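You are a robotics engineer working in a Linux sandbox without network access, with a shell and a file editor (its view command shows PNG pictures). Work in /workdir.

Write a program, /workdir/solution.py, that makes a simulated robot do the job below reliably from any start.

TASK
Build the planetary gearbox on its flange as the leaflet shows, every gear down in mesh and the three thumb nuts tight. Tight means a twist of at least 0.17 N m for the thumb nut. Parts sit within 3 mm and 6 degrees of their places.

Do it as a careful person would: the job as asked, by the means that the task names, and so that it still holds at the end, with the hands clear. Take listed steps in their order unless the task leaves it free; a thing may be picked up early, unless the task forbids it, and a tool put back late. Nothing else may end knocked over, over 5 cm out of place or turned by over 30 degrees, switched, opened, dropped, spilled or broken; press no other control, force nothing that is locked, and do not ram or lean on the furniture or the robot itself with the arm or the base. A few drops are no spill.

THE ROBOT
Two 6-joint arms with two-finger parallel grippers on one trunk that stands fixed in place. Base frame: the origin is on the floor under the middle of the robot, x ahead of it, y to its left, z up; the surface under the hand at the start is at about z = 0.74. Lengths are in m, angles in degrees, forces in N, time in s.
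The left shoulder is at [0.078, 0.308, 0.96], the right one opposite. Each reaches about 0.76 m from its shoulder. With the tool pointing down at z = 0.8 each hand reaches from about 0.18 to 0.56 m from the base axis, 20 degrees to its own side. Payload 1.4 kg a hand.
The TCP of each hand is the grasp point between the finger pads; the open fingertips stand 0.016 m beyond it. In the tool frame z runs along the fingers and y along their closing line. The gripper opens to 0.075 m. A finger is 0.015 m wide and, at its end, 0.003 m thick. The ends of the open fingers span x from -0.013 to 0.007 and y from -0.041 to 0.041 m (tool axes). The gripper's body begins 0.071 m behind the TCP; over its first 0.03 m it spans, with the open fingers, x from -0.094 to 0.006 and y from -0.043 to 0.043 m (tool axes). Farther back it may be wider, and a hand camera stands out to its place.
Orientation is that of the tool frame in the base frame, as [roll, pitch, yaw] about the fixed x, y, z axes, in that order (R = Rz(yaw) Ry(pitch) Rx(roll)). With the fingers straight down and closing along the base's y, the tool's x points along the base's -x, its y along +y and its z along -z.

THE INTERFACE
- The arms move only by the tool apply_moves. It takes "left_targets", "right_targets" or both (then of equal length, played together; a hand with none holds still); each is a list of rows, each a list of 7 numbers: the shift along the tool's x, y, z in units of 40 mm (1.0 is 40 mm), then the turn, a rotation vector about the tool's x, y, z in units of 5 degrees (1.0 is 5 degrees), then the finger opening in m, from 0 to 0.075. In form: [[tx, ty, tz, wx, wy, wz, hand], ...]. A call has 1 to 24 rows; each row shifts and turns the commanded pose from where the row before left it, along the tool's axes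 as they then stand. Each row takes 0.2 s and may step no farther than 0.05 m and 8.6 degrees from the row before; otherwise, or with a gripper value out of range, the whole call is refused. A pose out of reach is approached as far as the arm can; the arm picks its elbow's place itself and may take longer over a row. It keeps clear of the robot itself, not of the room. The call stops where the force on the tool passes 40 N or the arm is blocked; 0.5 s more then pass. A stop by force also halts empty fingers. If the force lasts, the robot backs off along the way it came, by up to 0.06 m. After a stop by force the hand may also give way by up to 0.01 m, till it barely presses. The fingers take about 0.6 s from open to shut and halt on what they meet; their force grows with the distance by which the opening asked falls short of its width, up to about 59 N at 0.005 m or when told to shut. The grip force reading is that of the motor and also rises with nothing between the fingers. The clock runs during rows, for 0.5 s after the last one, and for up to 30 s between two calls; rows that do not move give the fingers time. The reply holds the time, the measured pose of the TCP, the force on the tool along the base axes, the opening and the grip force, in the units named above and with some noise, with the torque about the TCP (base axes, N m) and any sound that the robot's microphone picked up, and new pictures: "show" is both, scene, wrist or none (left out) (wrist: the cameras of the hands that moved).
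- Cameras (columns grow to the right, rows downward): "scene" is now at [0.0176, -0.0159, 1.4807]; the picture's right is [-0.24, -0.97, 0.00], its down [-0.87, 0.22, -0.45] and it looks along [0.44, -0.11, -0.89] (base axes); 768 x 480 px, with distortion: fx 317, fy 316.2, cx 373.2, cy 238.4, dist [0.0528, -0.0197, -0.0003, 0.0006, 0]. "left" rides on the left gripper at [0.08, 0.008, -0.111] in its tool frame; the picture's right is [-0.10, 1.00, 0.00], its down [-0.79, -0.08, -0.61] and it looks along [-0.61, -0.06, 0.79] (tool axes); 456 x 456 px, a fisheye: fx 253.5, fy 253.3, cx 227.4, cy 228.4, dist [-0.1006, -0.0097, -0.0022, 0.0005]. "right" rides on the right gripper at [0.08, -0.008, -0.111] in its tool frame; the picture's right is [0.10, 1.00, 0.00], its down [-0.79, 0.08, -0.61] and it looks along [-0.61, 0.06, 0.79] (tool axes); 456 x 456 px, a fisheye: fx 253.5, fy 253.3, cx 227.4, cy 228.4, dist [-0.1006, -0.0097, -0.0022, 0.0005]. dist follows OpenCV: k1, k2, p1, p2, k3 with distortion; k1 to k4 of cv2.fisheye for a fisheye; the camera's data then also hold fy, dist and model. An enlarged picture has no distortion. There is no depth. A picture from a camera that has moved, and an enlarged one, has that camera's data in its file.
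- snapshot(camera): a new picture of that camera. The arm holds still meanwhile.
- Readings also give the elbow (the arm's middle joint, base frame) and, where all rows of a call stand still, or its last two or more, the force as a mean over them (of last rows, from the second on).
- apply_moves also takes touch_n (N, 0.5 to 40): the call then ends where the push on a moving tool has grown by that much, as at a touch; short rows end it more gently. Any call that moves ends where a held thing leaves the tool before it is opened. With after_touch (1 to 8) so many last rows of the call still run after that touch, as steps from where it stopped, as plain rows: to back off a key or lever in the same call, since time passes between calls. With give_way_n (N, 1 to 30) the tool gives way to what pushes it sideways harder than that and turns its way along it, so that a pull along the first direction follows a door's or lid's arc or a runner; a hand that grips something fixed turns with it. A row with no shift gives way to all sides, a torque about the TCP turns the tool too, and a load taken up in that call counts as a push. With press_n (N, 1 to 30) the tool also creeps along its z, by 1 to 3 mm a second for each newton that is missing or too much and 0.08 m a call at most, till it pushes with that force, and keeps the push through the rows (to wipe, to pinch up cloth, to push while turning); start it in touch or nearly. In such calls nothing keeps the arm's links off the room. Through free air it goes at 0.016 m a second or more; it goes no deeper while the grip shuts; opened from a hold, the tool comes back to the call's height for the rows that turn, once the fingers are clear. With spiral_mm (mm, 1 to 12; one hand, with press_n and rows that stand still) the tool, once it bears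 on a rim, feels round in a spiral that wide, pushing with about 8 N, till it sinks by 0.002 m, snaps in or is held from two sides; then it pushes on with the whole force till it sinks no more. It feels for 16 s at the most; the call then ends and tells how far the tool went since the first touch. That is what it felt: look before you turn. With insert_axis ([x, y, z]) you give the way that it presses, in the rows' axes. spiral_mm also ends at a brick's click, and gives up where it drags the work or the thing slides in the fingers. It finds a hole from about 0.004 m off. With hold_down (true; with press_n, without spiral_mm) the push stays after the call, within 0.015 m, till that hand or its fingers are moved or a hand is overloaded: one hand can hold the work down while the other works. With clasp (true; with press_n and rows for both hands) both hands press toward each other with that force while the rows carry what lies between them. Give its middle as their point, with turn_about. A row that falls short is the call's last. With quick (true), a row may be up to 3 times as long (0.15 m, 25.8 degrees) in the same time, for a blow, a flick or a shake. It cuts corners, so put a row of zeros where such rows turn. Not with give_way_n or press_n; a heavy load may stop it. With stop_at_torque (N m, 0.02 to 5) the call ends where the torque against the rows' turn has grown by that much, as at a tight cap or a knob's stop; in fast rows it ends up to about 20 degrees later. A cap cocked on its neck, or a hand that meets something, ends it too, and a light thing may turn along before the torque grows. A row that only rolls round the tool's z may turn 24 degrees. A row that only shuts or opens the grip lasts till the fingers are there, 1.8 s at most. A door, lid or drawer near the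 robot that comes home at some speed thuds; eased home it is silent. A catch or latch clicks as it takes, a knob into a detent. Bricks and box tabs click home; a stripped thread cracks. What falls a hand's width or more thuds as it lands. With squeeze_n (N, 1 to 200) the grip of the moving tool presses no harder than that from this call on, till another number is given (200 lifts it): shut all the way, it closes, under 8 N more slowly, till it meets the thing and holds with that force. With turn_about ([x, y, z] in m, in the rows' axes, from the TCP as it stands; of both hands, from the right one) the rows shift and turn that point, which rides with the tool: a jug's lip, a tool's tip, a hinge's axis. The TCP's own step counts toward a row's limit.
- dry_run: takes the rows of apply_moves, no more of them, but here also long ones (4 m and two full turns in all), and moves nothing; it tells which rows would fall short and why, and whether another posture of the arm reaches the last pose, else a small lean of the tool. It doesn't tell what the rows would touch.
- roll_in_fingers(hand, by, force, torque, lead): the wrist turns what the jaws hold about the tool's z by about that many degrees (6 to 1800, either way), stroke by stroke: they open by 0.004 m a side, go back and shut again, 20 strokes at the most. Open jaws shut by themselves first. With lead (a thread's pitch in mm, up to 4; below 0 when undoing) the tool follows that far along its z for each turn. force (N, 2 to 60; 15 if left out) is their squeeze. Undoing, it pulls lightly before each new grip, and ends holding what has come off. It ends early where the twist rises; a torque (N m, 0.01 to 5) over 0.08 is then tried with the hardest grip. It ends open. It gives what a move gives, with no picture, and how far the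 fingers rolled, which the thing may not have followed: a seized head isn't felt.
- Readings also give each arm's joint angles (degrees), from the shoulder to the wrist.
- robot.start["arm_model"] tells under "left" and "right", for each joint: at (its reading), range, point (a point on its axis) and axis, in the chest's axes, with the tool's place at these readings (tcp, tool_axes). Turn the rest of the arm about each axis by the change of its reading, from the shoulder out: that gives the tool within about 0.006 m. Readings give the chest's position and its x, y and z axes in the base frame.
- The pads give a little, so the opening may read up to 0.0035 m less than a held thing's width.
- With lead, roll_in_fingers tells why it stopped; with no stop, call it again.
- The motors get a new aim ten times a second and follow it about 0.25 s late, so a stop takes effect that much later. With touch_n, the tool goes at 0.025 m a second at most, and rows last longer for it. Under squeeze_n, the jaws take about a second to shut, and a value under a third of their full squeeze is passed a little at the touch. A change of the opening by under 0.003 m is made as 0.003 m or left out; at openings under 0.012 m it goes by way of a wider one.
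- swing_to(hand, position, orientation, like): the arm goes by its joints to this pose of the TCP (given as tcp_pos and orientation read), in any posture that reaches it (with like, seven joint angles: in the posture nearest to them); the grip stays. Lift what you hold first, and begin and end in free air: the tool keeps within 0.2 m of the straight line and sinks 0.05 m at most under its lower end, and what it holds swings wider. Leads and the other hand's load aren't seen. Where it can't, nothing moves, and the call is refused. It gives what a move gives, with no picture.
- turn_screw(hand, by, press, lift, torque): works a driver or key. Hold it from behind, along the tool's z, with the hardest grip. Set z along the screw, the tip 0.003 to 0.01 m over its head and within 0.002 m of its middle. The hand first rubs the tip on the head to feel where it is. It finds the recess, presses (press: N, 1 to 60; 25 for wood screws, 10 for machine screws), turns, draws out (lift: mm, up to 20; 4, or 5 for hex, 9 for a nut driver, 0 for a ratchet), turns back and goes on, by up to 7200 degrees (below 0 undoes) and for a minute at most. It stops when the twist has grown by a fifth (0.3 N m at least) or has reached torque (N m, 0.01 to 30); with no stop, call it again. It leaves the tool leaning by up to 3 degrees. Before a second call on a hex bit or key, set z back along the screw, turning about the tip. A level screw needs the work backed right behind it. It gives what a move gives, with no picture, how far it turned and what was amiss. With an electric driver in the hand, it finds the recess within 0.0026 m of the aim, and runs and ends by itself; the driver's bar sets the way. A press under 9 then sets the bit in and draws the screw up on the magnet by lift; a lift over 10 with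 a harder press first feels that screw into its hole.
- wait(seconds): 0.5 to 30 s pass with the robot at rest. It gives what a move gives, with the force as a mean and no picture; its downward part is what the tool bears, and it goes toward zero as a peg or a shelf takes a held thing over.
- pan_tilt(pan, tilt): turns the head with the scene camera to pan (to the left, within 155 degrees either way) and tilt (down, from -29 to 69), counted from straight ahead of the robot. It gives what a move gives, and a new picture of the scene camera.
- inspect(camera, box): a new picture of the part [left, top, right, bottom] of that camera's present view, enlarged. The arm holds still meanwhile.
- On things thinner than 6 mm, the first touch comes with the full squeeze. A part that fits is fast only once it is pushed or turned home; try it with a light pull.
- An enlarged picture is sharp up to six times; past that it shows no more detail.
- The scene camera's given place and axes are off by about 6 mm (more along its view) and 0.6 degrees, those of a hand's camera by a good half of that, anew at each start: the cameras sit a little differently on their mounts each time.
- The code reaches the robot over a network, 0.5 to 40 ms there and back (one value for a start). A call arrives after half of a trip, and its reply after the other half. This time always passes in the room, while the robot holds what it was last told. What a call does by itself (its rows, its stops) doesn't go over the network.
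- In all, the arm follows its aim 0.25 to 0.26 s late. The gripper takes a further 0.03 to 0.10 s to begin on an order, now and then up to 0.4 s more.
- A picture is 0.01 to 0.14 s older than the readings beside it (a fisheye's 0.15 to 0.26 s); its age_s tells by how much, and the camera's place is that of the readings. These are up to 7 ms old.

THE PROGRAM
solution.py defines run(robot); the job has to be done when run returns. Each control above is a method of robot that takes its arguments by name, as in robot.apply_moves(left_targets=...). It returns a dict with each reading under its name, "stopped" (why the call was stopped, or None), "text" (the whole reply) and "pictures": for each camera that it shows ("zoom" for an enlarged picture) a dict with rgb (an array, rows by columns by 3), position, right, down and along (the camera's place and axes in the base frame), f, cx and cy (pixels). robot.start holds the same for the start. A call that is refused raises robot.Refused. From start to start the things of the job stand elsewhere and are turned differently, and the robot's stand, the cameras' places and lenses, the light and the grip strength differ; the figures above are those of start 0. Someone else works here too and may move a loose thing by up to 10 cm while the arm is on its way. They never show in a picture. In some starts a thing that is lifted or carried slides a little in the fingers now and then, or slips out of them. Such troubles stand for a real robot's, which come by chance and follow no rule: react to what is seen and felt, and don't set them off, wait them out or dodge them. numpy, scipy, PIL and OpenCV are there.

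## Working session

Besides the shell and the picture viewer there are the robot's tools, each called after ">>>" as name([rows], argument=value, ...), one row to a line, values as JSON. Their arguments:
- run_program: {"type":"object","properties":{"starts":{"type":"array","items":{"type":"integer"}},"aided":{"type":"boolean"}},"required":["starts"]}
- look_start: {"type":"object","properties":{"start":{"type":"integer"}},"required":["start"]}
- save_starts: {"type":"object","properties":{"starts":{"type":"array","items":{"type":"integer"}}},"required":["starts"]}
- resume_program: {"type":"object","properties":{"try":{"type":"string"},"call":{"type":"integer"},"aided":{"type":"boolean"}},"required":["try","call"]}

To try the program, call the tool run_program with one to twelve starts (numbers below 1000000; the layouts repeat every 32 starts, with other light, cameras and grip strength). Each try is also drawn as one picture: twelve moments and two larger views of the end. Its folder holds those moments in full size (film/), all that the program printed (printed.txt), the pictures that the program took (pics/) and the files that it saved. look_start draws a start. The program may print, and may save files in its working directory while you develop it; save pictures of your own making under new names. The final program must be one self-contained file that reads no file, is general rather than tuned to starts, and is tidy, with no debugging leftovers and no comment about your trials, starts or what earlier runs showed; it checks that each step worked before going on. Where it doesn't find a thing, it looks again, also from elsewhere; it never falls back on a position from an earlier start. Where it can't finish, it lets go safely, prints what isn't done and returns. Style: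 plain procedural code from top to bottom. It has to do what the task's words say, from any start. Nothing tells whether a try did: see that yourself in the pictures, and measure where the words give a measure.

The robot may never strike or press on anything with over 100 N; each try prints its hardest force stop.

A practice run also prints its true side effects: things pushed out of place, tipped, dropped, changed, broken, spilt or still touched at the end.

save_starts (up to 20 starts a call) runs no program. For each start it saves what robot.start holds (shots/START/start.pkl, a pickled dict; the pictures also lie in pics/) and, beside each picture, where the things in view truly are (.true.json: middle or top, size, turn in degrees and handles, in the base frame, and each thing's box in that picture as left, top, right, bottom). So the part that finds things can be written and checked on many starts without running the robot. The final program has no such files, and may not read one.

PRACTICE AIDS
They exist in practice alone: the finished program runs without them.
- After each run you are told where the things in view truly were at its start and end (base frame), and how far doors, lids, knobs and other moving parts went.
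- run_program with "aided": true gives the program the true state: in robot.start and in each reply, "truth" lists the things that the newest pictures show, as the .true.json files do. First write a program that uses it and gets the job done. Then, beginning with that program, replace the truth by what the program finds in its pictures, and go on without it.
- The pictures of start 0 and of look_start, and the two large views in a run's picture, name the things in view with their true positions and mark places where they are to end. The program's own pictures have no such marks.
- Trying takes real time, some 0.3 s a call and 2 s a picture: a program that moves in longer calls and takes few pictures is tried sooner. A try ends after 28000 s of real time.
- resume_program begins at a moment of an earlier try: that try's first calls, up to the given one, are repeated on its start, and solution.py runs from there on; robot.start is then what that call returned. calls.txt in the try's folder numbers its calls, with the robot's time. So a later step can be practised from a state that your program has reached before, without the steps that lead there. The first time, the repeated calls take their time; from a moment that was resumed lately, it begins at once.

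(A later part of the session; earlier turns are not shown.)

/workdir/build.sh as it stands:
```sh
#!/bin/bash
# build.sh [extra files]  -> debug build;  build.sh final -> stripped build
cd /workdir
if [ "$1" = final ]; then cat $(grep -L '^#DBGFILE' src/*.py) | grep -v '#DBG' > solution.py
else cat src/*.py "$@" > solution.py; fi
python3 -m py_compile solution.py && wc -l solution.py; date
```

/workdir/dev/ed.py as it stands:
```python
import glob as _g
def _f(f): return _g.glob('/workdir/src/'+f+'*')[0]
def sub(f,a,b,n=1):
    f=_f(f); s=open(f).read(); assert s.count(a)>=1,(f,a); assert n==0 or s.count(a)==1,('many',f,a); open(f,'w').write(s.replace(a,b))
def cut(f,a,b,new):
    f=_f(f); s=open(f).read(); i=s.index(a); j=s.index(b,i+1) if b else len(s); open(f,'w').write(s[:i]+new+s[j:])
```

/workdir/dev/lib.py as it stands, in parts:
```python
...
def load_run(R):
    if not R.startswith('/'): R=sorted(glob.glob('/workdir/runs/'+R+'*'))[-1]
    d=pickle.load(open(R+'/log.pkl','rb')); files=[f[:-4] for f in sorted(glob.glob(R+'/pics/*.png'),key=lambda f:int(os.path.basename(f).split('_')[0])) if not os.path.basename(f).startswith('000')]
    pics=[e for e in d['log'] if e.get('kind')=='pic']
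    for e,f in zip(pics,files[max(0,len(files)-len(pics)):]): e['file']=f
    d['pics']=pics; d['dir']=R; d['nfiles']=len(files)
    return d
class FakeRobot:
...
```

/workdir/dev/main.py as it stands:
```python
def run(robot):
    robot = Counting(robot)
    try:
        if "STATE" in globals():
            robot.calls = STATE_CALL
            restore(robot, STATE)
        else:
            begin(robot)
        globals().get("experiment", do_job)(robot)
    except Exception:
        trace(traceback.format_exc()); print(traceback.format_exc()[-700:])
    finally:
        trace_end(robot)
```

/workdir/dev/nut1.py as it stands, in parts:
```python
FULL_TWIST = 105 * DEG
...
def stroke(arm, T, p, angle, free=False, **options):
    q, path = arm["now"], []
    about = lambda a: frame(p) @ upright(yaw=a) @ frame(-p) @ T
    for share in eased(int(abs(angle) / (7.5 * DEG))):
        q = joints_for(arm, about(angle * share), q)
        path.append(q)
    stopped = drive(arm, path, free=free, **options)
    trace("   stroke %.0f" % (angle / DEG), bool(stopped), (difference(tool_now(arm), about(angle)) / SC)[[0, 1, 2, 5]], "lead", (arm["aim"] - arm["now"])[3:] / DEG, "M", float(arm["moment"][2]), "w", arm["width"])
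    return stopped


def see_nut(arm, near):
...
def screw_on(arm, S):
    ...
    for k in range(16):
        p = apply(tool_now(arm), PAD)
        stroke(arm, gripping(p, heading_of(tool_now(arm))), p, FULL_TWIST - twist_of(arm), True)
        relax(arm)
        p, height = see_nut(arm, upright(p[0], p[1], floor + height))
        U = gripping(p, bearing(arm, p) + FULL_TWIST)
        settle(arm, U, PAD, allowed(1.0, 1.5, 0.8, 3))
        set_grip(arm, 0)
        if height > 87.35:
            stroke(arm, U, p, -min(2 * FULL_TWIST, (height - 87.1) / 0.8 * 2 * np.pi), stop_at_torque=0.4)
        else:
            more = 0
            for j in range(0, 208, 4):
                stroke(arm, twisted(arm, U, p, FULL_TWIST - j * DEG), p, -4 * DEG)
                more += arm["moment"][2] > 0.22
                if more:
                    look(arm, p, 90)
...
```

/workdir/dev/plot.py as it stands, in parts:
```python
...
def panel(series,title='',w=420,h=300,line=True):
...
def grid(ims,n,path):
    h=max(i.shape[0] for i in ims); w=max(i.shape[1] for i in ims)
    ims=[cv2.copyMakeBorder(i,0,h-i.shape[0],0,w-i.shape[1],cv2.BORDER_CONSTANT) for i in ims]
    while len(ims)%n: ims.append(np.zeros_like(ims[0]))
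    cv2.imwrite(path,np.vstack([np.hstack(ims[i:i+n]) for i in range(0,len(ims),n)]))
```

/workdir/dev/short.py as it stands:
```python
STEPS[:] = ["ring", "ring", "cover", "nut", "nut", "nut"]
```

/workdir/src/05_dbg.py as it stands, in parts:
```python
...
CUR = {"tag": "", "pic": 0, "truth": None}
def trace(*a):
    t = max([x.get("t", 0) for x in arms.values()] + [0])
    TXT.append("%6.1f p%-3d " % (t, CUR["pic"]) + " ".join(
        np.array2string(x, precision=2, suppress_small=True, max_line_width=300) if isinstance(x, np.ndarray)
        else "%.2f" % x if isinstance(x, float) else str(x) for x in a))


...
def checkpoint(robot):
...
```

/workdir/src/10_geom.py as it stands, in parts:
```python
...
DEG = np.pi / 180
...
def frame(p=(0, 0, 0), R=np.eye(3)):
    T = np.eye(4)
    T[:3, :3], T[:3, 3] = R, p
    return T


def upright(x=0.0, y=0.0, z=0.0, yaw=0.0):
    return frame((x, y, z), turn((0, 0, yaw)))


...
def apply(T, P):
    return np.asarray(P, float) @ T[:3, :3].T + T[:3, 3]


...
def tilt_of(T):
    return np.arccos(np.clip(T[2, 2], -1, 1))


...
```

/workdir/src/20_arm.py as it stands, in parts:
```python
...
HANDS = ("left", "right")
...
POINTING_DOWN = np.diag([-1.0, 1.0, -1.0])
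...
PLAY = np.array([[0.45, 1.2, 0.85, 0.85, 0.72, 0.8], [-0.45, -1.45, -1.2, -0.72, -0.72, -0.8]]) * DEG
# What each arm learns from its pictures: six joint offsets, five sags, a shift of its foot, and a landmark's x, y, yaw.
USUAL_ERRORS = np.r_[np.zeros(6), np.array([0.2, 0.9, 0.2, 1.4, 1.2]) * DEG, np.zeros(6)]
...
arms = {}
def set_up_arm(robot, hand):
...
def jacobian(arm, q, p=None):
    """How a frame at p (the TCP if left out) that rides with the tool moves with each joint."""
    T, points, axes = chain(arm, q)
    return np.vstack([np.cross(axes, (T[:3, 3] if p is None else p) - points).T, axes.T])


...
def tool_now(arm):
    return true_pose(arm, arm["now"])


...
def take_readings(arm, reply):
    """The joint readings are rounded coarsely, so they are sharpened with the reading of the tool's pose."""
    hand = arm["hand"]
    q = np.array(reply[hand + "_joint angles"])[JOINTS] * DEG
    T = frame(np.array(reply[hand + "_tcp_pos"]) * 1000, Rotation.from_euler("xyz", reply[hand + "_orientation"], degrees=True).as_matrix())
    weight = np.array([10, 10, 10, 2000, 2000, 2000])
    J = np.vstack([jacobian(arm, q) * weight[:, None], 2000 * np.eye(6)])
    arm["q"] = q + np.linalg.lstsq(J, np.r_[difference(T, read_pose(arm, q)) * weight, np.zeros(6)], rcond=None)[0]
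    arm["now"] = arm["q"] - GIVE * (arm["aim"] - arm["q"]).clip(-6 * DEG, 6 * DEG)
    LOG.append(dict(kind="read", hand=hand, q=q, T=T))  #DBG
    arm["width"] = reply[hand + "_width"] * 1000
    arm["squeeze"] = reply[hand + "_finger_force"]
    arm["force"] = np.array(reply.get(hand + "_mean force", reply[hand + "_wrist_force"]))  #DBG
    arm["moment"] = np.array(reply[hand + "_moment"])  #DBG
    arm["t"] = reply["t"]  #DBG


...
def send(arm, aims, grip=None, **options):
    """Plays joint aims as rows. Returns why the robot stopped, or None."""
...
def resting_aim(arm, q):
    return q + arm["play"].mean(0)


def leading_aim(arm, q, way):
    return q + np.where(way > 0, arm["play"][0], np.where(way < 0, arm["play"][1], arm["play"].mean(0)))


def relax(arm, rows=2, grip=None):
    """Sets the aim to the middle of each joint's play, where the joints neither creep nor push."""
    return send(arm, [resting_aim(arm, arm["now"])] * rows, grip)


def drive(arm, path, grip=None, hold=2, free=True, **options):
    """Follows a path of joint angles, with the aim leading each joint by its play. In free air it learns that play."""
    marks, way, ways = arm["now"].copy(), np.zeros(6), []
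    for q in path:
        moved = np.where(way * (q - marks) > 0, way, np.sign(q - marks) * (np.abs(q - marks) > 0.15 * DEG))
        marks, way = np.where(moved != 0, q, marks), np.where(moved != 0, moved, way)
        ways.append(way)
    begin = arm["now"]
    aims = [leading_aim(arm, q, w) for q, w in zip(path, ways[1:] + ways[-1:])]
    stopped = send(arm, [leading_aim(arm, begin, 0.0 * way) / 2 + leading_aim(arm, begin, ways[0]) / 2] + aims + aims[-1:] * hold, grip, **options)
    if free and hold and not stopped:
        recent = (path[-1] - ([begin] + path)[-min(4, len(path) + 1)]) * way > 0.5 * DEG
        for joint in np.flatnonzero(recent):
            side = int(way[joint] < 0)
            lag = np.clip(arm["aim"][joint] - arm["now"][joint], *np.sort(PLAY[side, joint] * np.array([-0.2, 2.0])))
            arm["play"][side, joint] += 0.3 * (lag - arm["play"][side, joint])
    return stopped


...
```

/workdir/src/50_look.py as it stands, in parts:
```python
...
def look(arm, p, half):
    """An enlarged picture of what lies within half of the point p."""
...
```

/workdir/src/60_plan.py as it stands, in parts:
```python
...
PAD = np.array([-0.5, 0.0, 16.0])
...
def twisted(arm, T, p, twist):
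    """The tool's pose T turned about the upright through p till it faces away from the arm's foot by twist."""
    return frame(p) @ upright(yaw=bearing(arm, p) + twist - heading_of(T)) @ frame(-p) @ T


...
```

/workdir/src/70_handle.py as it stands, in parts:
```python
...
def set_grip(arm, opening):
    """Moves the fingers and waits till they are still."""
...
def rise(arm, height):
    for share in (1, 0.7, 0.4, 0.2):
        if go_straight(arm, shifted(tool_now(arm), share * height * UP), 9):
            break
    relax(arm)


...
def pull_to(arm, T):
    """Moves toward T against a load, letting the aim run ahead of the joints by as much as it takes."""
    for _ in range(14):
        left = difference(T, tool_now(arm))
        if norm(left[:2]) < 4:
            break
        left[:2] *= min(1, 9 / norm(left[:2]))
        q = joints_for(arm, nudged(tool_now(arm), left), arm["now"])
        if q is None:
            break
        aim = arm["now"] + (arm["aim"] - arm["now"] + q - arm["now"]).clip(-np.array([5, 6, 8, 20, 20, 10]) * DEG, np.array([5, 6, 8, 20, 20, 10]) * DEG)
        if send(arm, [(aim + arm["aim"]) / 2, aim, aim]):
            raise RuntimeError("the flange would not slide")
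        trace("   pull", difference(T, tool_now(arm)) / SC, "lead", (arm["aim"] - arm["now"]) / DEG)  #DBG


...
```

```bash
cd /workdir; r=$(ls -d runs/018*); grep -E 'NUT|stroke|truth|STOP|Error' $r/log.txt | grep -v 'stroke 2' | cut -c1-180 | awk '/stroke -4/{c++; if(c%4&&$0~/M 0.(0|1)/) next} {print}'
```

```text
 417.7 p7   NUT left 5.44
 425.4 p7      stroke -210 False [-1.75 -2.74 -0.83  0.51] lead [-1.16 -0.52  1.48] M 0.07 w 22.70
 436.9 p8   NUT height 91.51 sup 0.52 0.99 [ 1.8  -1.2   0.22] truth [([0.319, 0.044, 0.791], 71.0), ([0.328, -0.004, 0.838], -148.0)]
 448.4 p8      stroke -210 False [-0.41 -1.76 -2.02  0.57] lead [-0.42 -0.24  1.68] M 0.13 w 22.70
 459.4 p9   NUT height 90.97 sup 0.53 1.00 [ 1.12 -0.16  0.14] truth [([0.319, 0.043, 0.791], 70.0), ([0.327, -0.005, 0.837], 1.0)]
 473.5 p9      stroke -210 False [-1.3  -4.54 -1.05  0.39] lead [-1.05  0.67  1.55] M 0.07 w 22.70
 484.9 p10  NUT height 90.56 sup 0.54 0.99 [ 1.32 -0.27  0.32] truth [([0.324, 0.039, 0.791], 64.0), ([0.327, -0.01, 0.837], 152.0)]
 497.4 p10     stroke -210 False [-0.4  -2.53 -2.69  0.44] lead [-0.24  0.57  1.43] M 0.09 w 22.70
 509.6 p11  NUT height 90.07 sup 0.54 0.97 [ 1.28 -0.48  0.34] truth [([0.327, 0.036, 0.791], 62.0), ([0.328, -0.012, 0.836], -58.0)]
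 532.2 p11     stroke -210 False [-3.08 -6.81  0.06  0.48] lead [-1.81 -0.61  1.76] M 0.08 w 22.70
 544.1 p12  NUT height 89.66 sup 0.53 0.91 [0.77 0.28 0.28] truth [([0.336, 0.028, 0.791], 49.0), ([0.327, -0.02, 0.836], 90.0)]
 559.1 p12     stroke -210 False [-2.05 -3.29 -0.79  0.85] lead [-0.94 -0.04  1.8 ] M 0.09 w 22.70
 570.4 p13  NUT height 89.24 sup 0.55 0.83 [ 1.54 -0.43  0.22] truth [([0.339, 0.024, 0.791], 43.0), ([0.325, -0.023, 0.835], -120.0)]
 581.5 p13     stroke -210 False [-1.68 -2.56 -0.75  0.56] lead [-0.69  0.07  1.51] M 0.06 w 22.70
 592.6 p14  NUT height 88.86 sup 0.51 0.91 [0.6  0.23 0.32] truth [([0.344, 0.019, 0.791], 38.0), ([0.325, -0.026, 0.835], 31.0)]
 604.6 p14     stroke -210 False [-0.81 -1.5  -1.2   0.42] lead [-0.57 -0.52  1.36] M 0.12 w 22.70
 615.6 p15  NUT height 88.46 sup 0.52 0.78 [0.81 0.24 0.3 ] truth [([0.345, 0.018, 0.791], 36.0), ([0.325, -0.027, 0.835], -178.0)]
 626.2 p15     stroke -210 False [-1.68 -1.44 -0.92  0.61] lead [-0.65 -0.48  1.48] M 0.10 w 22.70
 637.3 p16  NUT height 87.85 sup 0.53 0.84 [1.26 0.13 0.19] truth [([0.346, 0.016, 0.791], 34.0), ([0.325, -0.028, 0.834], -28.0)]
 648.4 p16     stroke -210 False [-2.15 -1.51 -2.32  0.21] lead [-0.29 -0.44  1.06] M 0.03 w 22.70
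 659.4 p17  NUT height 87.30 sup 0.52 0.83 [0.83 0.33 0.12] truth [([0.348, 0.013, 0.791], 30.0), ([0.324, -0.03, 0.834], 122.0)]
 669.0 p17     stroke -4 False [ 0.34 -1.03  0.21  0.15] lead [ 0.67 -0.16  0.98] M 0.10 w 22.70
 675.1 p17     stroke -4 False [-0.38 -1.51  0.02  0.35] lead [ 0.69 -0.79  1.15] M 0.08 w 22.70
 681.2 p17     stroke -4 False [-0.72 -1.59 -0.08  0.34] lead [ 0.78 -0.8   1.1 ] M 0.10 w 22.70
 687.4 p17     stroke -4 False [-0.66 -1.44 -0.08  0.34] lead [-0.51 -0.08  1.11] M 0.11 w 22.70
 693.5 p17     stroke -4 False [-1.66 -1.32 -0.11  0.39] lead [-0.46 -0.07  1.05] M 0.08 w 22.70
 699.6 p17     stroke -4 False [-3.03  0.84 -0.3   0.97] lead [-0.71  0.12  1.32] M 0.09 w 22.70
 705.7 p17     stroke -4 False [-0.88  3.08 -0.38  0.86] lead [1.16 0.05 1.19] M 0.20 w 22.70
 711.9 p17     stroke -4 False [ 3.23  5.25 -0.63  0.52] lead [1.52 0.1  1.06] M 0.15 w 22.70
 718.0 p17     stroke -4 False [ 7.55  5.82 -0.29  0.37] lead [2.32 0.05 1.21] M 0.14 w 22.70
 724.1 p17     stroke -4 False [10.46  6.72 -0.42  0.58] lead [ 1.94 -1.19  1.33] M 0.13 w 22.70
 730.2 p17     stroke -4 False [15.38  5.41 -0.3  -0.28] lead [ 2.5  -1.58  0.91] M 0.14 w 22.70
 736.3 p17     stroke -4 False [18.18  3.96 -0.02  0.15] lead [ 3.12 -2.3   1.47] M 0.17 w 22.70
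 739.4 p17     stroke -4 False [18.62  3.24  0.17 -0.23] lead [ 3.25 -2.67  1.07] M 0.21 w 22.70
 742.5 p17     stroke -4 False [19.24  1.83  0.17 -0.38] lead [ 3.05 -2.94  1.03] M 0.18 w 22.70
 753.7 p18  NUT height 87.01 sup 0.51 0.78 [ 5.78  0.94 -0.03] truth [([0.389, -0.055, 0.791], -68.0), ([0.35, -0.025, 0.833], -86.0)]
 768.1 p18     stroke -4 False [1.04 1.58 1.45 1.45] lead [1.51 0.08 2.22] M 0.21 w 22.70
 769.6 p18     stroke -4 False [2.26 1.79 1.11 1.59] lead [ 1.39 -0.06  2.4 ] M 0.20 w 22.70
 771.2 p18     stroke -4 False [2.47 1.22 1.35 0.57] lead [ 1.45 -0.3   1.36] M 0.13 w 22.70
 777.3 p18     stroke -4 False [ 5.36 -3.96  1.27  0.83] lead [ 1.51 -1.75  2.05] M 0.17 w 22.70
 783.4 p18     stroke -4 False [ 6.67 -7.57  1.38  1.07] lead [ 0.62 -2.68  2.33] M 0.17 w 22.70
 789.6 p18     stroke -4 False [  6.34 -12.9    1.22   0.29] lead [-0.24 -2.57  2.08] M 0.16 w 22.70
 795.9 p18     stroke -4 False [  5.36 -17.56   1.1    0.3 ] lead [-1.75 -2.81  2.32] M 0.19 w 22.70
 802.2 p18     stroke -4 False [  2.36 -20.89   1.22   0.64] lead [-2.52 -3.04  2.6 ] M 0.17 w 22.70
 808.3 p18     stroke -4 False [ -1.28 -21.53   1.18   0.63] lead [-3.58 -3.16  2.31] M 0.20 w 22.70
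 814.5 p18     stroke -4 False [ -4.9  -21.66   1.5    1.28] lead [-4.41 -2.93  2.75] M 0.19 w 22.70
 820.6 p18     stroke -4 False [-10.58 -23.1    1.76   1.24] lead [-4.61 -2.73  2.54] M 0.11 w 22.70
 822.1 p18     stroke -4 False [-11.9  -22.53   1.94   1.5 ] lead [-4.97 -2.73  2.63] M 0.24 w 22.70
 822.1 p19  truth [([0.29, -0.057, 0.795], 158.0), ([0.34, -0.048, 0.835], 126.0)]
 823.7 p19     stroke -4 False [-13.22 -21.26   1.97   2.85] lead [-5.66 -2.74  3.63] M 0.24 w 22.70
 823.7 p20  truth [([0.289, -0.055, 0.795], 156.0), ([0.339, -0.047, 0.835], 123.0)]
 825.5 p20     stroke -4 False [-13.76 -22.68   2.08   2.29] lead [-5.45 -2.31  3.44] M 0.26 w 22.70
 825.5 p21  truth [([0.287, -0.052, 0.795], 152.0), ([0.338, -0.048, 0.835], 119.0)]
 827.0 p21     stroke -4 False [-16.23 -23.03   2.07   3.42] lead [-5.64 -2.32  4.34] M 0.37 w 22.70
 827.0 p22  truth [([0.286, -0.052, 0.795], 150.0), ([0.336, -0.049, 0.835], 116.0)]
 828.8 p22     stroke -4 False [-16.93 -23.27   2.31   3.03] lead [-6.14 -2.28  3.99] M 0.30 w 22.70
 828.8 p23  truth [([0.284, -0.051, 0.796], 148.0), ([0.335, -0.049, 0.835], 112.0)]
 830.6 p23     stroke -4 False [-16.16 -23.62   2.14   3.29] lead [-6.83 -2.29  4.36] M 0.37 w 22.70
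 830.6 p24  truth [([0.284, -0.05, 0.796], 148.0), ([0.335, -0.049, 0.835], 108.0)]
 832.6 p24     stroke -4 False [-18.57 -23.78   2.06   3.79] lead [-6.92 -2.3   4.68] M 0.38 w 22.70
 832.6 p25  truth [([0.283, -0.049, 0.796], 145.0), ([0.334, -0.05, 0.835], 105.0)]
 835.3 p26  NUT height 87.10 sup 0.54 0.80 [-2.77 -4.91  0.01] truth [([0.281, -0.054, 0.791], 147.0), ([0.33, -0.056, 0.833], 107.0)]
    raise RuntimeError("end of experiment")
RuntimeError: end of experiment
```

```bash
cd /workdir
python3 - <<'E'
exec(open('/workdir/dev/lib.py').read())
for R in ('018','015_start3','014_start1'):
  d=load_run(R)
  for h in HANDS:
    set_up_arm(FakeRobot(d['start']),h); arm=arms[h]
    M=[e for e in d['log'] if e['kind']=='move' and e['hand']==h and not e['stopped']]
    if len(M)<20: continue
    lead=np.array([e['path'][-1]-e['q'] for e in M])/DEG
    tau=np.array([-(jacobian(arm,e['q'])*np.array([.001]*3+[1]*3)[:,None]).T@np.r_[e['force'],e['moment']] for e in M])
    out=[]
    for j in range(6):
        c=np.polyfit(lead[:,j],tau[:,j],1); out.append('%.3f%+.2f(%.2f;%.1f)'%(c[0],c[1],np.std(tau[:,j]-np.polyval(c,lead[:,j])),np.abs(lead[:,j]).max()))
    print(R,h,' '.join(out))
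E
```

```text
Traceback (most recent call last):
  File "<stdin>", line 5, in <module>
  File "/workdir/src/20_arm.py", line 28, in set_up_arm
    "grip": OPEN, "lens": make_view(start["pictures"][hand]), "play": PLAY.copy(), "held": None, "parked": False,
                                    ~~~~~~~~~~~~~~~~~^^^^^^
KeyError: 'left'
```

```bash
cd /workdir && python3 - <<'E'
exec(open('/workdir/dev/lib.py').read())
d0=load_run('015_start3')
for h in HANDS: set_up_arm(FakeRobot(d0['start']),h)
for R in ('018','015_start3','014_start1'):
  d=load_run(R)
  for h in HANDS:
    arm=arms[h]
    M=[e for e in d['log'] if e['kind']=='move' and e['hand']==h and not e['stopped']]
    if len(M)<20: continue
    lead=np.array([e['path'][-1]-e['q'] for e in M])/DEG
    tau=np.array([-(jacobian(arm,e['q'])*np.array([.001]*3+[1]*3)[:,None]).T@np.r_[e['force'],e['moment']] for e in M])
    out=[]
    for j in range(6):
        c=np.polyfit(lead[:,j],tau[:,j],1); out.append('%.3f%+.2f(%.2f;%.1f)'%(c[0],c[1],np.std(tau[:,j]-np.polyval(c,lead[:,j])),np.abs(lead[:,j]).max()))
    print(R,h,' '.join(out))
E
```

```text
018 right 1.105+0.15(0.32;0.7) -0.475-0.05(0.57;1.9) 2.368+1.01(0.95;1.9) 0.057+0.31(1.52;6.4) 0.145+0.03(0.09;2.8) -0.039+0.02(0.17;4.2)
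015_start3 left 0.983-0.04(0.21;1.3) 0.309+0.25(1.06;2.4) 1.726+0.42(1.00;2.0) 0.405+0.21(0.99;4.8) 0.245+0.01(0.11;3.0) 0.113-0.01(0.10;1.7)
015_start3 right 0.171+0.02(0.20;0.7) 0.258-0.06(0.99;2.1) 1.774+0.06(1.05;1.5) -0.682-0.22(1.09;1.6) 0.018+0.00(0.09;0.8) 0.195-0.02(0.09;0.9)
014_start1 left 1.083+0.07(0.21;3.1) 0.409-0.00(0.98;2.4) 1.472+0.01(0.88;2.6) 0.274+0.11(0.86;6.3) 0.188-0.00(0.10;9.2) 0.128-0.01(0.07;2.6)
014_start1 right 0.664+0.12(0.24;0.6) 0.380-0.23(1.20;2.3) 1.301+0.23(1.27;2.7) -0.315-0.28(1.25;2.4) 0.025-0.01(0.10;1.1) 0.158+0.03(0.08;1.1)
```

```bash
cd /workdir && python3 - <<'E'
exec(open('/workdir/dev/lib.py').read())
d0=load_run('015_start3')
for h in HANDS: set_up_arm(FakeRobot(d0['start']),h)
rows=[]
for R in ('018','015_start3','014_start1','012','013','011','010'):
  try: d=load_run(R)
  except Exception as e: continue
  M=[e for e in d['log'] if e['kind']=='move' and not e['stopped'] and 'force' in e]
  for e in M:
    lead=(e['path'][-1]-e['q'])/DEG
    tau=-(jacobian(arms[e['hand']],e['q'])*np.array([.001]*3+[1]*3)[:,None]).T@np.r_[e['force'],e['moment']]
    rows.append((R,e['hand'],lead,tau,e['force'],e['moment']))
for j in (1,2,3):
  print('joint',j)
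  for r in sorted(rows,key=lambda r:-abs(r[2][j]))[:14:2]: print(r[0],r[1][0],'lead',r[2],'tau',r[3],'F',r[4],'M',r[5])
E
```

```text
joint 1
013 l lead [ 0.17 -2.89  0.54 -0.3  -0.05  0.22] tau [-0.14 -1.91 -1.19 -0.16  0.01 -0.  ] F [-1.47 -0.24 -3.9 ] M [-0.01 -0.11  0.01]
012 l lead [-0.01 -2.61 -0.25  0.19 -0.03 -0.07] tau [-0.27 -2.28 -1.4  -0.28 -0.11  0.04] F [-1.6  -0.75 -4.26] M [ 0.   -0.02  0.02]
012 l lead [ 0.84  2.49  0.41 -1.77 -0.09  0.26] tau [ 0.12  1.96  0.62 -0.57 -0.14 -0.06] F [-0.86  1.31  6.18] M [ 0.05  0.06 -0.02]
012 l lead [-0.01  2.46 -1.41 -1.71  0.21  0.98] tau [-0.25 -0.06 -2.24 -2.09  0.06 -0.23] F [-6.12  5.15  3.39] M [ 0.06  0.04 -0.07]
012 l lead [-0.05  2.44 -1.41 -1.61  0.41  0.85] tau [-0.27  0.04 -2.16 -1.99  0.18 -0.22] F [-6.19  5.17  3.39] M [-0.09  0.04 -0.07]
014_start1 l lead [ 0.06  2.39  1.49 -2.28  0.25  0.02] tau [ 0.22  2.78  2.    0.12  0.14 -0.  ] F [ 2.17 -0.39  7.15] M [-0.16  0.41  0.02]
012 l lead [ 0.7   2.36  0.37 -1.56  0.15  1.13] tau [ 0.17  1.77  0.38 -0.7  -0.07  0.05] F [-0.91  1.85  5.87] M [-0.01  0.13 -0.1 ]
joint 2
011 l lead [-0.04  2.36 -3.12  1.62  0.49  0.35] tau [ 0.12 -2.22 -3.24 -3.24  0.01  0.06] F [-9.98  9.03 -3.57] M [-0.09 -0.01 -0.05]
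014_start1 l lead [ 2.17  1.05  2.55  4.78 -6.9   2.19] tau [ 2.86  3.18  3.83  1.73 -1.47  0.32] F [9.  3.7 6.3] M [ 0.09 -0.09 -0.02]
013 r lead [ 0.12  1.27  2.45 -2.9   1.01  0.88] tau [ 0.03  4.31  3.78  0.96 -0.02 -0.03] F [ 2.28  2.71 10.64] M [-0.07  0.08  0.05]
013 l lead [ 0.58  1.8   2.41 -2.88  0.58  0.62] tau [-0.09  4.46  4.18  1.04 -0.19  0.16] F [ 4.42 -3.63 11.36] M [ 0.18  0.05 -0.06]
013 l lead [ 0.71  1.79  2.37 -3.    0.8   0.96] tau [-0.17  4.23  3.99  0.96 -0.08  0.17] F [ 4.37 -3.76 10.91] M [ 0.16  0.15 -0.09]
012 r lead [-0.19  1.88  2.36 -3.06  0.01 -0.03] tau [-0.01  5.01  4.32  1.24  0.03 -0.08] F [ 3.67  5.64 11.15] M [-0.21  0.07 -0.01]
013 r lead [-0.13  1.45  2.3  -2.78  0.2   0.  ] tau [ 0.15  4.    3.1   0.93 -0.06  0.06] F [2.86 3.07 7.78] M [ 0.09 -0.01 -0.01]
joint 3
018 r lead [ 0.32 -1.7   0.57 -6.38 -2.02  4.18] tau [ 0.53  0.93  1.64  0.92 -0.19  0.28] F [4.93 1.18 1.53] M [0.04 0.15 0.38]
014_start1 l lead [ 2.12  0.59  1.89  6.27 -6.31 -0.12] tau [ 2.52  2.19  3.17  1.68 -1.17 -0.01] F [7.9 2.8 2.9] M [-0.1 -0.2  0.2]
014_start1 l lead [ 1.69  0.23  2.09  6.16 -4.26  0.28] tau [ 2.41  1.21  2.46  1.41 -1.    0.09] F [7.9 2.9 0.4] M [-0.14 -0.06  0.06]
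014_start1 l lead [ 1.39  0.19  2.    6.11 -3.36  0.48] tau [ 1.4   1.54  3.5   1.94 -0.64 -0.01] F [ 9.1 -0.9  0.3] M [0.03 0.03 0.07]
014_start1 l lead [ 1.29 -0.16  2.18  5.89 -1.51  1.36] tau [ 1.18  1.66  3.66  2.04 -0.47  0.13] F [ 9.3 -1.   0.4] M [-0.05  0.03 -0.12]
014_start1 l lead [ 0.77 -0.25  1.73  5.63 -0.61 -0.67] tau [ 0.95  1.15  2.84  1.74 -0.16 -0.15] F [ 7.3 -1.  -0.6] M [-0.3  -0.01  0.05]
014_start1 l lead [ 3.12  2.28  1.69  5.57 -9.23  2.15] tau [ 3.71  2.98  2.18  0.76 -1.9   0.35] F [6.2 8.  8. ] M [-0.05 -0.24  0.06]
```

```bash
cd /workdir && python3 - <<'E'
exec(open('dev/ed.py').read())
sub('20_arm','''def drive(arm, path, grip=None, hold=2, free=True, **options):
    """Follows a path of joint angles, with the aim leading each joint by its play. In free air it learns that play."""''','''def drive(arm, path, grip=None, hold=2, free=True, press=0.0):
    """Follows a path of joint angles, with the aim leading each joint by its play. In free air it learns that play.

    With press it also bears down with so many newtons."""''')
sub('20_arm','''    aims = [leading_aim(arm, q, w) for q, w in zip(path, ways[1:] + ways[-1:])]
    stopped = send(arm, [leading_aim(arm, begin, 0.0 * way) / 2 + leading_aim(arm, begin, ways[0]) / 2] + aims + aims[-1:] * hold, grip, **options)''',
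'''    loaded = lambda q: q - press * jacobian(arm, q)[2] / STIFFNESS
    aims = [leading_aim(arm, loaded(q), w) for q, w in zip(path, ways[1:] + ways[-1:])]
    stopped = send(arm, [resting_aim(arm, loaded(begin)) / 2 + leading_aim(arm, loaded(begin), ways[0]) / 2] + aims + aims[-1:] * hold, grip)''')
sub('20_arm','''# What each arm learns''','''STIFFNESS = np.array([80, 80, 80, 8, 8, 8]) * 1000.0  # N mm per radian
# What each arm learns''')
sub('20_arm','''    arm["moment"] = np.array(reply[hand + "_moment"])  #DBG''','''    arm["moment"] = np.array(reply[hand + "_moment"])''')
s=open('dev/nut1.py').read()
s=s.replace('''"M", float(arm["moment"][2]), "w", arm["width"])''','''"M", float(arm["moment"][2]), "F", arm["force"], "tilt", tilt_of(tool_now(arm) @ frame(R=POINTING_DOWN)) / DEG)''').replace('(arm["aim"] - arm["now"])[3:] / DEG','(arm["aim"] - arm["now"]) / DEG')
i=s.index('        if height > 87.35:')
s=s[:i]+'''        if height > 87.15:
            stroke(arm, U, p, -min(2 * FULL_TWIST, (height - 87.0) / 0.8 * 2 * np.pi), press=8)
        else:
            checkpoint(arm["robot"])
            more, press = 0, 12
            for j in range(0, 208, 4):
                stroke(arm, twisted(arm, U, p, FULL_TWIST - j * DEG), p, -4 * DEG, press=press)
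                more += more > 0 or arm["moment"][2] > 0.2
                if more:
                    look(arm, p, 90)
                    trace("truth", press, [(t["centre"], t["yaw"]) for t in CUR["truth"] or [] if t["name"] in ("thumb nut", "gearbox flange") and t["centre"][2] > .78])
                    press = 12 + 6 * (more // 4)
                if more > 15:
                    relax(arm)
                    set_grip(arm, 44)
                    p = apply(tool_now(arm), PAD)
                    see_nut(arm, upright(p[0], p[1], floor + height))
                    rise(arm, 40)
                    raise RuntimeError("end of experiment")
        relax(arm)
        set_grip(arm, 44)
'''
open('dev/nut1.py','w').write(s)
E
./build.sh /tmp/state.py dev/short.py dev/nut1.py dev/main.py
```

```text
2054 solution.py
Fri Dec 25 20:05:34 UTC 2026
```

>>> resume_program(try="015_start3", call=255, aided=true)

```text
start 3: the program ran to its end; ended at 753 s after 221 calls; force stops 0; side effects: none; picture: runs/019_start3/film.png
truly, at the start (base frame, m): gearbox flange middle [0.465, 0.041, 0.791], turned 86.0 degrees; bronze bush middle [0.551, 0.349, 0.749], turned -115.0 degrees; blue output carrier middle [0.399, 0.176, 0.763], turned 135.0 degrees; orange sun carrier middle [0.389, -0.371, 0.76], turned -57.0 degrees; ring gear middle [0.558, 0.239, 0.753], turned -72.0 degrees; planet gear middle [0.323, 0.32, 0.749], turned 19.0 degrees; planet gear middle [0.451, 0.491, 0.749], turned -170.0 degrees; planet gear middle [0.3, 0.37, 0.749], turned 83.0 degrees; ring gear middle [0.464, -0.143, 0.753], turned 96.0 degrees; planet gear middle [0.422, -0.24, 0.749], turned -58.0 degrees; planet gear middle [0.368, -0.11, 0.749], turned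 -172.0 degrees; planet gear middle [0.565, -0.227, 0.749], turned 113.0 degrees; red sun gear middle [0.289, 0.189, 0.764], turned 1.0 degrees; gearbox cover middle [0.309, 0.058, 0.753], turned -74.0 degrees; thumb nut middle [0.622, -0.045, 0.746], turned 171.0 degrees; thumb nut middle [0.299, -0.135, 0.746], turned -57.0 degrees
truly, at the end (base frame, m): gearbox flange middle [0.327, 0.038, 0.791], turned 62.0 degrees; bronze bush middle [0.551, 0.349, 0.749], turned -115.0 degrees; blue output carrier middle [0.399, 0.176, 0.763], turned 135.0 degrees; orange sun carrier middle [0.389, -0.371, 0.76], turned -57.0 degrees; ring gear middle [0.332, 0.041, 0.799], turned -58.0 degrees; planet gear middle [0.323, 0.32, 0.749], turned 19.0 degrees; planet gear middle [0.451, 0.491, 0.749], turned -170.0 degrees; planet gear middle [0.3, 0.37, 0.749], turned 83.0 degrees; ring gear middle [0.321, 0.041, 0.773], turned 62.0 degrees; planet gear middle [0.422, -0.24, 0.749], turned -58.0 degrees; planet gear middle [0.368, -0.11, 0.749], turned -172.0 degrees; planet gear middle [0.565, -0.227, 0.749], turned 113.0 degrees; red sun gear middle [0.289, 0.189, 0.764], turned 1.0 degrees; gearbox cover middle [0.332, 0.041, 0.825], turned -58.0 degrees; thumb nut middle [0.622, -0.045, 0.746], turned 171.0 degrees; thumb nut middle [0.329, -0.011, 0.833], turned 5.0 degrees
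Traceback (most recent call last):
  File "solution.py", line 2050, in run
    globals().get("experiment", do_job)(robot)
    ~~~~~~~~~~~~~~~~~~~~~~~~~~~~~~~~~~~^^^^^^^
  File "solution.py", line 1955, in do_job
    build_next()
    ~~~~~~~~~~^^
  File "solution.py", line 1899, in build_next
    return screw_on(arm, S)
  File "solution.py", line 2039, in screw_on
    raise RuntimeError("end of experiment")
RuntimeError: end of experiment
```

```bash
cd /workdir; r=$(ls -d runs/019*); grep -E 'NUT|stroke|truth|STOP|Error|CHECK' $r/log.txt | grep -v 'stroke [12]' | sed 's/  */ /g; s/sup.*truth//' | cut -c1-180 | awk '/stroke -4/{c++; if(c%4&&$0~/M 0.(0|1)/) next} {print}'
```

```text
 371.7 p0 CHECKPOINT 255 built 3
 424.3 p9 NUT left 4.96
 432.1 p9 stroke -210 False [-1.56 -3.03 -0.87 0.12] lead [-0.3 -1.14 0.08 -0.83 -0.7 1.09] M 0.11 F [ 5.19 4.18 -0.34] tilt 0.85
 443.2 p10 NUT height 91.43  [([0.319, 0.044, 0.791], 71.0), ([0.328, -0.004, 0.838], -148.0)]
 453.9 p10 stroke -210 False [ 0.7 -1.74 -2.49 -0.02] lead [-0.37 0.81 1.31 0.04 1.58 0.95] M 0.09 F [4.65 4.52 5.81] tilt 0.41
 465.1 p11 NUT height 91.03  [([0.32, 0.044, 0.791], 70.0), ([0.328, -0.005, 0.837], 1.0)]
 476.5 p11 stroke -210 False [ 0.18 -0.88 -1.7 -0.04] lead [-0.39 0.75 1.51 -0.18 1.87 0.91] M 0.10 F [3.59 4.86 6.04] tilt 0.14
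 487.7 p12 NUT height 90.40  [([0.32, 0.043, 0.791], 70.0), ([0.328, -0.005, 0.837], 150.0)]
 498.4 p12 stroke -210 False [-0.55 -0.26 -1.59 -0.09] lead [-0.51 0.78 1.4 -0.12 1.92 0.74] M 0.05 F [4.16 5.06 5.99] tilt 0.09
 510.1 p13 NUT height 90.04  [([0.32, 0.043, 0.791], 69.0), ([0.328, -0.005, 0.836], -60.0)]
 525.2 p13 stroke -210 False [-0.12 -0.62 -0.36 -0.02] lead [-0.48 0.83 1.69 -0.5 1.79 0.84] M 0.13 F [3.88 4.34 6.89] tilt 0.21
 536.9 p14 NUT height 89.62  [([0.321, 0.043, 0.791], 68.0), ([0.328, -0.006, 0.836], 90.0)]
 546.5 p14 stroke -210 False [-0.42 -1.53 -0.9 -0.02] lead [-0.37 1.16 1.03 0.05 2.55 0.94] M 0.11 F [3.1 5.04 5.91] tilt 0.23
 558.2 p15 NUT height 89.23  [([0.323, 0.042, 0.791], 66.0), ([0.328, -0.007, 0.835], -120.0)]
 570.6 p15 stroke -210 False [-1.02 -0.71 -1.7 0.18] lead [-0.47 0.97 1.1 0.06 3.32 1.04] M 0.08 F [2.84 5.53 5.49] tilt 0.07
 581.9 p16 NUT height 88.50  [([0.326, 0.04, 0.791], 63.0), ([0.328, -0.008, 0.835], 28.0)]
 600.5 p16 stroke -210 False [-1.87 1. -0. 0.7 ] lead [-0.55 1.08 1.31 -0.07 3.76 1.48] M 0.08 F [1.99 4.87 5.57] tilt 0.49
 611.6 p17 NUT height 88.20  [([0.326, 0.04, 0.791], 63.0), ([0.329, -0.009, 0.834], 179.0)]
 632.6 p17 stroke -210 False [-3.3 3.33 -0.96 1.12] lead [-0.74 0.8 1.42 0.06 3.57 1.72] M 0.08 F [2.05 5.58 5.31] tilt 0.92
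 643.7 p18 NUT height 87.82  [([0.326, 0.039, 0.791], 63.0), ([0.329, -0.01, 0.834], -32.0)]
 667.1 p18 stroke -210 False [-3.86 4.73 -0.89 1.08] lead [-0.71 0.81 1.29 0.35 4.14 1.7 ] M 0.10 F [2.42 6.13 5.41] tilt 1.51
 678.2 p19 NUT height 87.19  [([0.326, 0.039, 0.791], 63.0), ([0.329, -0.01, 0.834], 119.0)]
 697.8 p19 stroke -86 False [-4.16 -3.83 -0.12 1.34] lead [-0.55 3.63 -0.88 -2.41 -0.32 2.01] M 0.26 F [-8.26 -5.85 6.39] tilt 0.99
 704.0 p19 stroke 85 False [ 4.74 -4.8 0.81 -0.56] lead [ 1.07 -1.13 0.25 -0.47 0.41 -0.58] M -0.05 F [ 5.15 5.48 -0.62] tilt 0.31
 704.9 p20 NUT height 86.97  [([0.326, 0.039, 0.791], 63.0), ([0.329, -0.01, 0.833], 35.0)]
 720.4 p20 CHECKPOINT 439 built 4
 722.0 p20 stroke -4 False [ 6.03 -3.79 1.23 0.76] lead [ 1.26 4.36 1.04 0.42 -2.88 2.52] M 0.26 F [-3.32 -5.63 10.36] tilt 0.03
 722.0 p21 truth 12 [([0.327, 0.038, 0.791], 63.0), ([0.329, -0.011, 0.833], 32.0)]
 723.5 p21 stroke -4 False [ 5.9 -4.36 1.25 0.78] lead [ 1.25 4.41 0.94 0.12 -3.64 2.53] M 0.25 F [-3.03 -5.69 11.39] tilt 0.07
 723.5 p22 truth 12 [([0.327, 0.038, 0.791], 63.0), ([0.329, -0.011, 0.833], 29.0)]
 725.1 p22 stroke -4 False [ 5.65 -5.18 1.35 1.1 ] lead [ 1.28 4.38 0.99 -1.1 -3.63 2.88] M 0.32 F [-3.16 -6.52 11.96] tilt 0.34
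 725.1 p23 truth 12 [([0.327, 0.038, 0.791], 63.0), ([0.329, -0.011, 0.833], 26.0)]
 726.7 p23 stroke -4 False [ 5.21 -5.46 1.26 1.22] lead [ 1.23 4.46 0.8 -0.68 -3.64 2.95] M 0.35 F [-2.8 -6.56 11.46] tilt 0.37
 726.7 p24 truth 12 [([0.327, 0.038, 0.791], 63.0), ([0.329, -0.011, 0.833], 23.0)]
 728.3 p24 stroke -4 False [ 4.65 -6.42 1.66 1.55] lead [ 1.17 6.23 1.5 -1.64 -5.54 3.16] M 0.39 F [-1.57 -5.61 17.53] tilt 0.56
 728.3 p25 truth 18 [([0.327, 0.038, 0.791], 63.0), ([0.329, -0.011, 0.833], 19.0)]
 729.9 p25 stroke -4 False [ 4.51 -7.31 1.38 1.88] lead [ 1.2 5.67 2.27 -3.09 -6.15 3.51] M 0.41 F [-1.95 -5.77 17.53] tilt 1.36
 729.9 p26 truth 18 [([0.327, 0.038, 0.791], 63.0), ([0.329, -0.011, 0.833], 17.0)]
 731.5 p26 stroke -4 False [ 4.1 -7.92 1.35 2.1 ] lead [ 1.19 6.16 1.43 -2.78 -6.02 3.72] M 0.41 F [-1.11 -4.36 18.08] tilt 1.01
 731.5 p27 truth 18 [([0.327, 0.038, 0.791], 62.0), ([0.329, -0.011, 0.833], 15.0)]
 733.1 p27 stroke -4 False [ 3.94 -8.71 1.51 2.33] lead [ 1.22 6.26 1.26 -3.2 -5.86 3.99] M 0.49 F [-2.23 -6.33 18.08] tilt 1.10
 733.1 p28 truth 18 [([0.327, 0.038, 0.791], 62.0), ([0.329, -0.011, 0.833], 12.0)]
 734.6 p28 stroke -4 False [ 3.06 -9.53 1.17 2.55] lead [ 1.15 7.67 2.31 -5.09 -7.39 4.08] M 0.55 F [-1.74 -5.33 23.6 ] tilt 1.57
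 734.6 p29 truth 24 [([0.327, 0.038, 0.791], 62.0), ([0.329, -0.011, 0.833], 9.0)]
 736.2 p29 stroke -4 False [ 2.5 -10.37 0.99 2.14] lead [ 1.18 7.47 2.52 -5.92 -7.1 3.7 ] M 0.47 F [-2.08 -4.94 23.25] tilt 1.90
 736.2 p30 truth 24 [([0.327, 0.038, 0.791], 62.0), ([0.329, -0.011, 0.833], 8.0)]
 737.8 p30 stroke -4 False [ 1.55 -10.09 0.43 2.16] lead [ 1.04 7.52 2.25 -6.13 -6.84 3.58] M 0.45 F [-2.56 -5.86 23.3 ] tilt 1.88
 737.8 p31 truth 24 [([0.327, 0.038, 0.791], 62.0), ([0.329, -0.011, 0.833], 7.0)]
 739.4 p31 stroke -4 False [ 0.64 -10.11 0.14 2.7 ] lead [ 0.9 7.56 2.05 -6.54 -6.53 3.99] M 0.56 F [-2.13 -6.23 23.64] tilt 2.00
 739.4 p32 truth 24 [([0.327, 0.038, 0.791], 62.0), ([0.329, -0.011, 0.833], 7.0)]
 740.9 p32 stroke -4 False [ -0.51 -11.57 -3.65 2.36] lead [ 0.94 8.49 3.01 -8.63 -7.51 3.64] M 0.49 F [-2.22 -5.51 28.5 ] tilt 2.76
 740.9 p33 truth 30 [([0.327, 0.038, 0.791], 62.0), ([0.329, -0.011, 0.833], 6.0)]
 742.5 p33 stroke -4 False [ -1.82 -12.64 -3.21 0.48] lead [ 1.01 8.51 3. -9.24 -7.1 1.84] M 0.26 F [-3.01 -5.27 28.4 ] tilt 2.88
 742.5 p34 truth 30 [([0.327, 0.038, 0.791], 62.0), ([0.329, -0.011, 0.833], 6.0)]
 744.1 p34 stroke -4 False [ -2.48 -13. -3.12 1.31] lead [ 0.93 8.76 2.56 -9.5 -6.62 2.59] M 0.34 F [-2.1 -5.07 28.45] tilt 2.88
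 744.1 p35 truth 30 [([0.327, 0.038, 0.791], 62.0), ([0.329, -0.011, 0.833], 6.0)]
 745.6 p35 stroke -4 False [ -1.98 -13.43 -0.6 1.57] lead [ 0.54 8.13 2.35 -9.9 -5.61 3.15] M 0.44 F [-3.6 -5.13 26.25] tilt 2.58
 745.6 p36 truth 30 [([0.327, 0.038, 0.791], 62.0), ([0.329, -0.011, 0.833], 5.0)]
 749.2 p37 NUT height 90.40  [([0.327, 0.038, 0.791], 62.0), ([0.329, -0.011, 0.833], 5.0)]
 raise RuntimeError("end of experiment")
RuntimeError: end of experiment
```

```bash
cd /workdir && r=$(ls -d runs/019*); grep -E 'stroke [0-9]|settled' $r/log.txt | sed 's/  */ /g; s/ M .*//' | cut -c1-150; python3 - <<'E'
exec(open('/workdir/dev/lib.py').read())
for f in ('runs/015_start3/state_0255.pkl','runs/019_start3/state_0439.pkl'):
    st=pickle.load(open(f,'rb')); print(st['arms']['right']['play']/DEG)
E
```

```text
 388.9 p2 settled 0 [ 0.64 0.28 -0.14 0.08 -0.01 0.2 ]
 415.3 p7 settled 7 [ 0.07 0.16 -0.06 0.65 0.48 -0.65]
 415.3 p9 settled 0 [-0.16 0.11 -0.01 0.54 0.33 -0.63]
 442.2 p9 stroke 210 False [-0.01 -0.23 -1.13 0.02] lead [ 0.07 -1.23 0.07 -0.08 0.34 -0.9 ]
 444.4 p10 settled 1 [ 0.13 -0.14 0.82 0.01 0.45 -0.15]
 464.2 p10 stroke 210 False [-1.72 1.17 -0.71 0.03] lead [-0.05 -1.3 0.26 -0.3 -0.52 -1.04]
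 467.0 p11 settled 1 [ 0.05 0.1 0.24 0.02 0.09 -0.99]
 486.8 p11 stroke 210 False [-0.11 -0.46 -0.98 -0.05] lead [ 0.27 -1.43 0.37 -0.47 0.12 -0.88]
 489.0 p12 settled 1 [-0.26 0.45 -0.35 0.28 0.34 -0.19]
 509.2 p12 stroke 210 False [-1.43 0.91 0.6 -0.36] lead [-0.01 -1.33 0.52 -0.62 0.13 -1.46]
 516.0 p13 settled 4 [ 0.15 -0.27 -1.29 0.15 0.19 -0.14]
 536.0 p13 stroke 210 False [ 0.29 -0.82 0.31 -0.43] lead [ 0.32 -1.43 0.65 -0.82 0.06 -1.39]
 536.9 p14 settled 0 [ 0.29 0.42 -0.71 0.16 -0.05 0.17]
 557.3 p14 stroke 210 False [ 0.85 -1.48 -0.14 -0.2 ] lead [ 0.43 -1.22 0.22 -0.41 0.01 -1.14]
 561.2 p15 settled 2 [-0.22 0.62 0.08 -0.28 -0.26 -1.19]
 581.0 p15 stroke 210 False [ 0.89 -0.65 0.82 -0.12] lead [ 0.41 -1.2 0.43 -0.6 0.15 -1.07]
 591.1 p16 settled 7 [-0.37 0.16 -1.38 -0.38 -0.36 -0.3 ]
 610.7 p16 stroke 210 False [ 3.3 -2.87 0.31 -0.22] lead [ 0.68 -1.14 0.17 -0.3 0.33 -0.88]
 623.2 p17 settled 7 [-1.78 1.84 -0.34 -0.18 0.06 -0.62]
 642.8 p17 stroke 210 False [ 4.38 -3.54 0.16 -0.19] lead [ 0.86 -1.22 0.26 -0.37 0.32 -0.59]
 657.7 p18 settled 7 [-3.26 3.03 -0.35 -0.08 -0.03 1.02]
 677.3 p18 stroke 210 False [ 4.8 -4.05 -0.28 -0.62] lead [ 0.95 -1.27 0.23 -0.26 0.32 -0.79]
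 692.3 p19 settled 7 [-3.23 2.89 -0.42 -0.08 -0.04 1.49]
 704.0 p19 stroke 85 False [ 4.74 -4.8 0.81 -0.56] lead [ 1.07 -1.13 0.25 -0.47 0.41 -0.58]
 718.9 p20 settled 7 [-4.57 5.23 -0.85 -0.71 0.39 -1.46]
[[ 0.25  1.38  0.47  0.72  0.72  0.86]
 [-0.45 -1.33 -1.07 -0.41 -0.63 -0.56]]
[[ 0.21  1.09  0.28  0.84  0.72  0.81]
 [-0.45 -1.21 -1.12 -0.42 -0.63 -0.79]]
```

```bash
cd /workdir && python3 - <<'E'
exec(open('/workdir/dev/lib.py').read())
d0=load_run('015_start3')
for h in HANDS: set_up_arm(FakeRobot(d0['start']),h)
ims=[]
for R,h in (('019','right'),('018','right'),('017','right'),('014_start1','left'),('014_start1','right'),('013','left')):
  d=load_run(R)
  M=[e for e in d['log'] if e['kind']=='move' and e['hand']==h]
  t=np.array([e['t'] for e in M]); lead=np.array([e['path'][-1]-e['q'] for e in M])/DEG
  tau=np.array([-(jacobian(arms[h],e['q'])*np.array([.001]*3+[1]*3)[:,None]).T@np.r_[e['force'],e['moment']*0] for e in M])
  ims.append(panel([(t,(lead[:,0]-tau[:,0]/1.3).clip(-2,2)),(t,(lead[:,2]-tau[:,2]/1.4).clip(-2,2))],R+h,560,320,False))
grid(ims,3,'/tmp/p.png')
E
```

```text
(no output)
```

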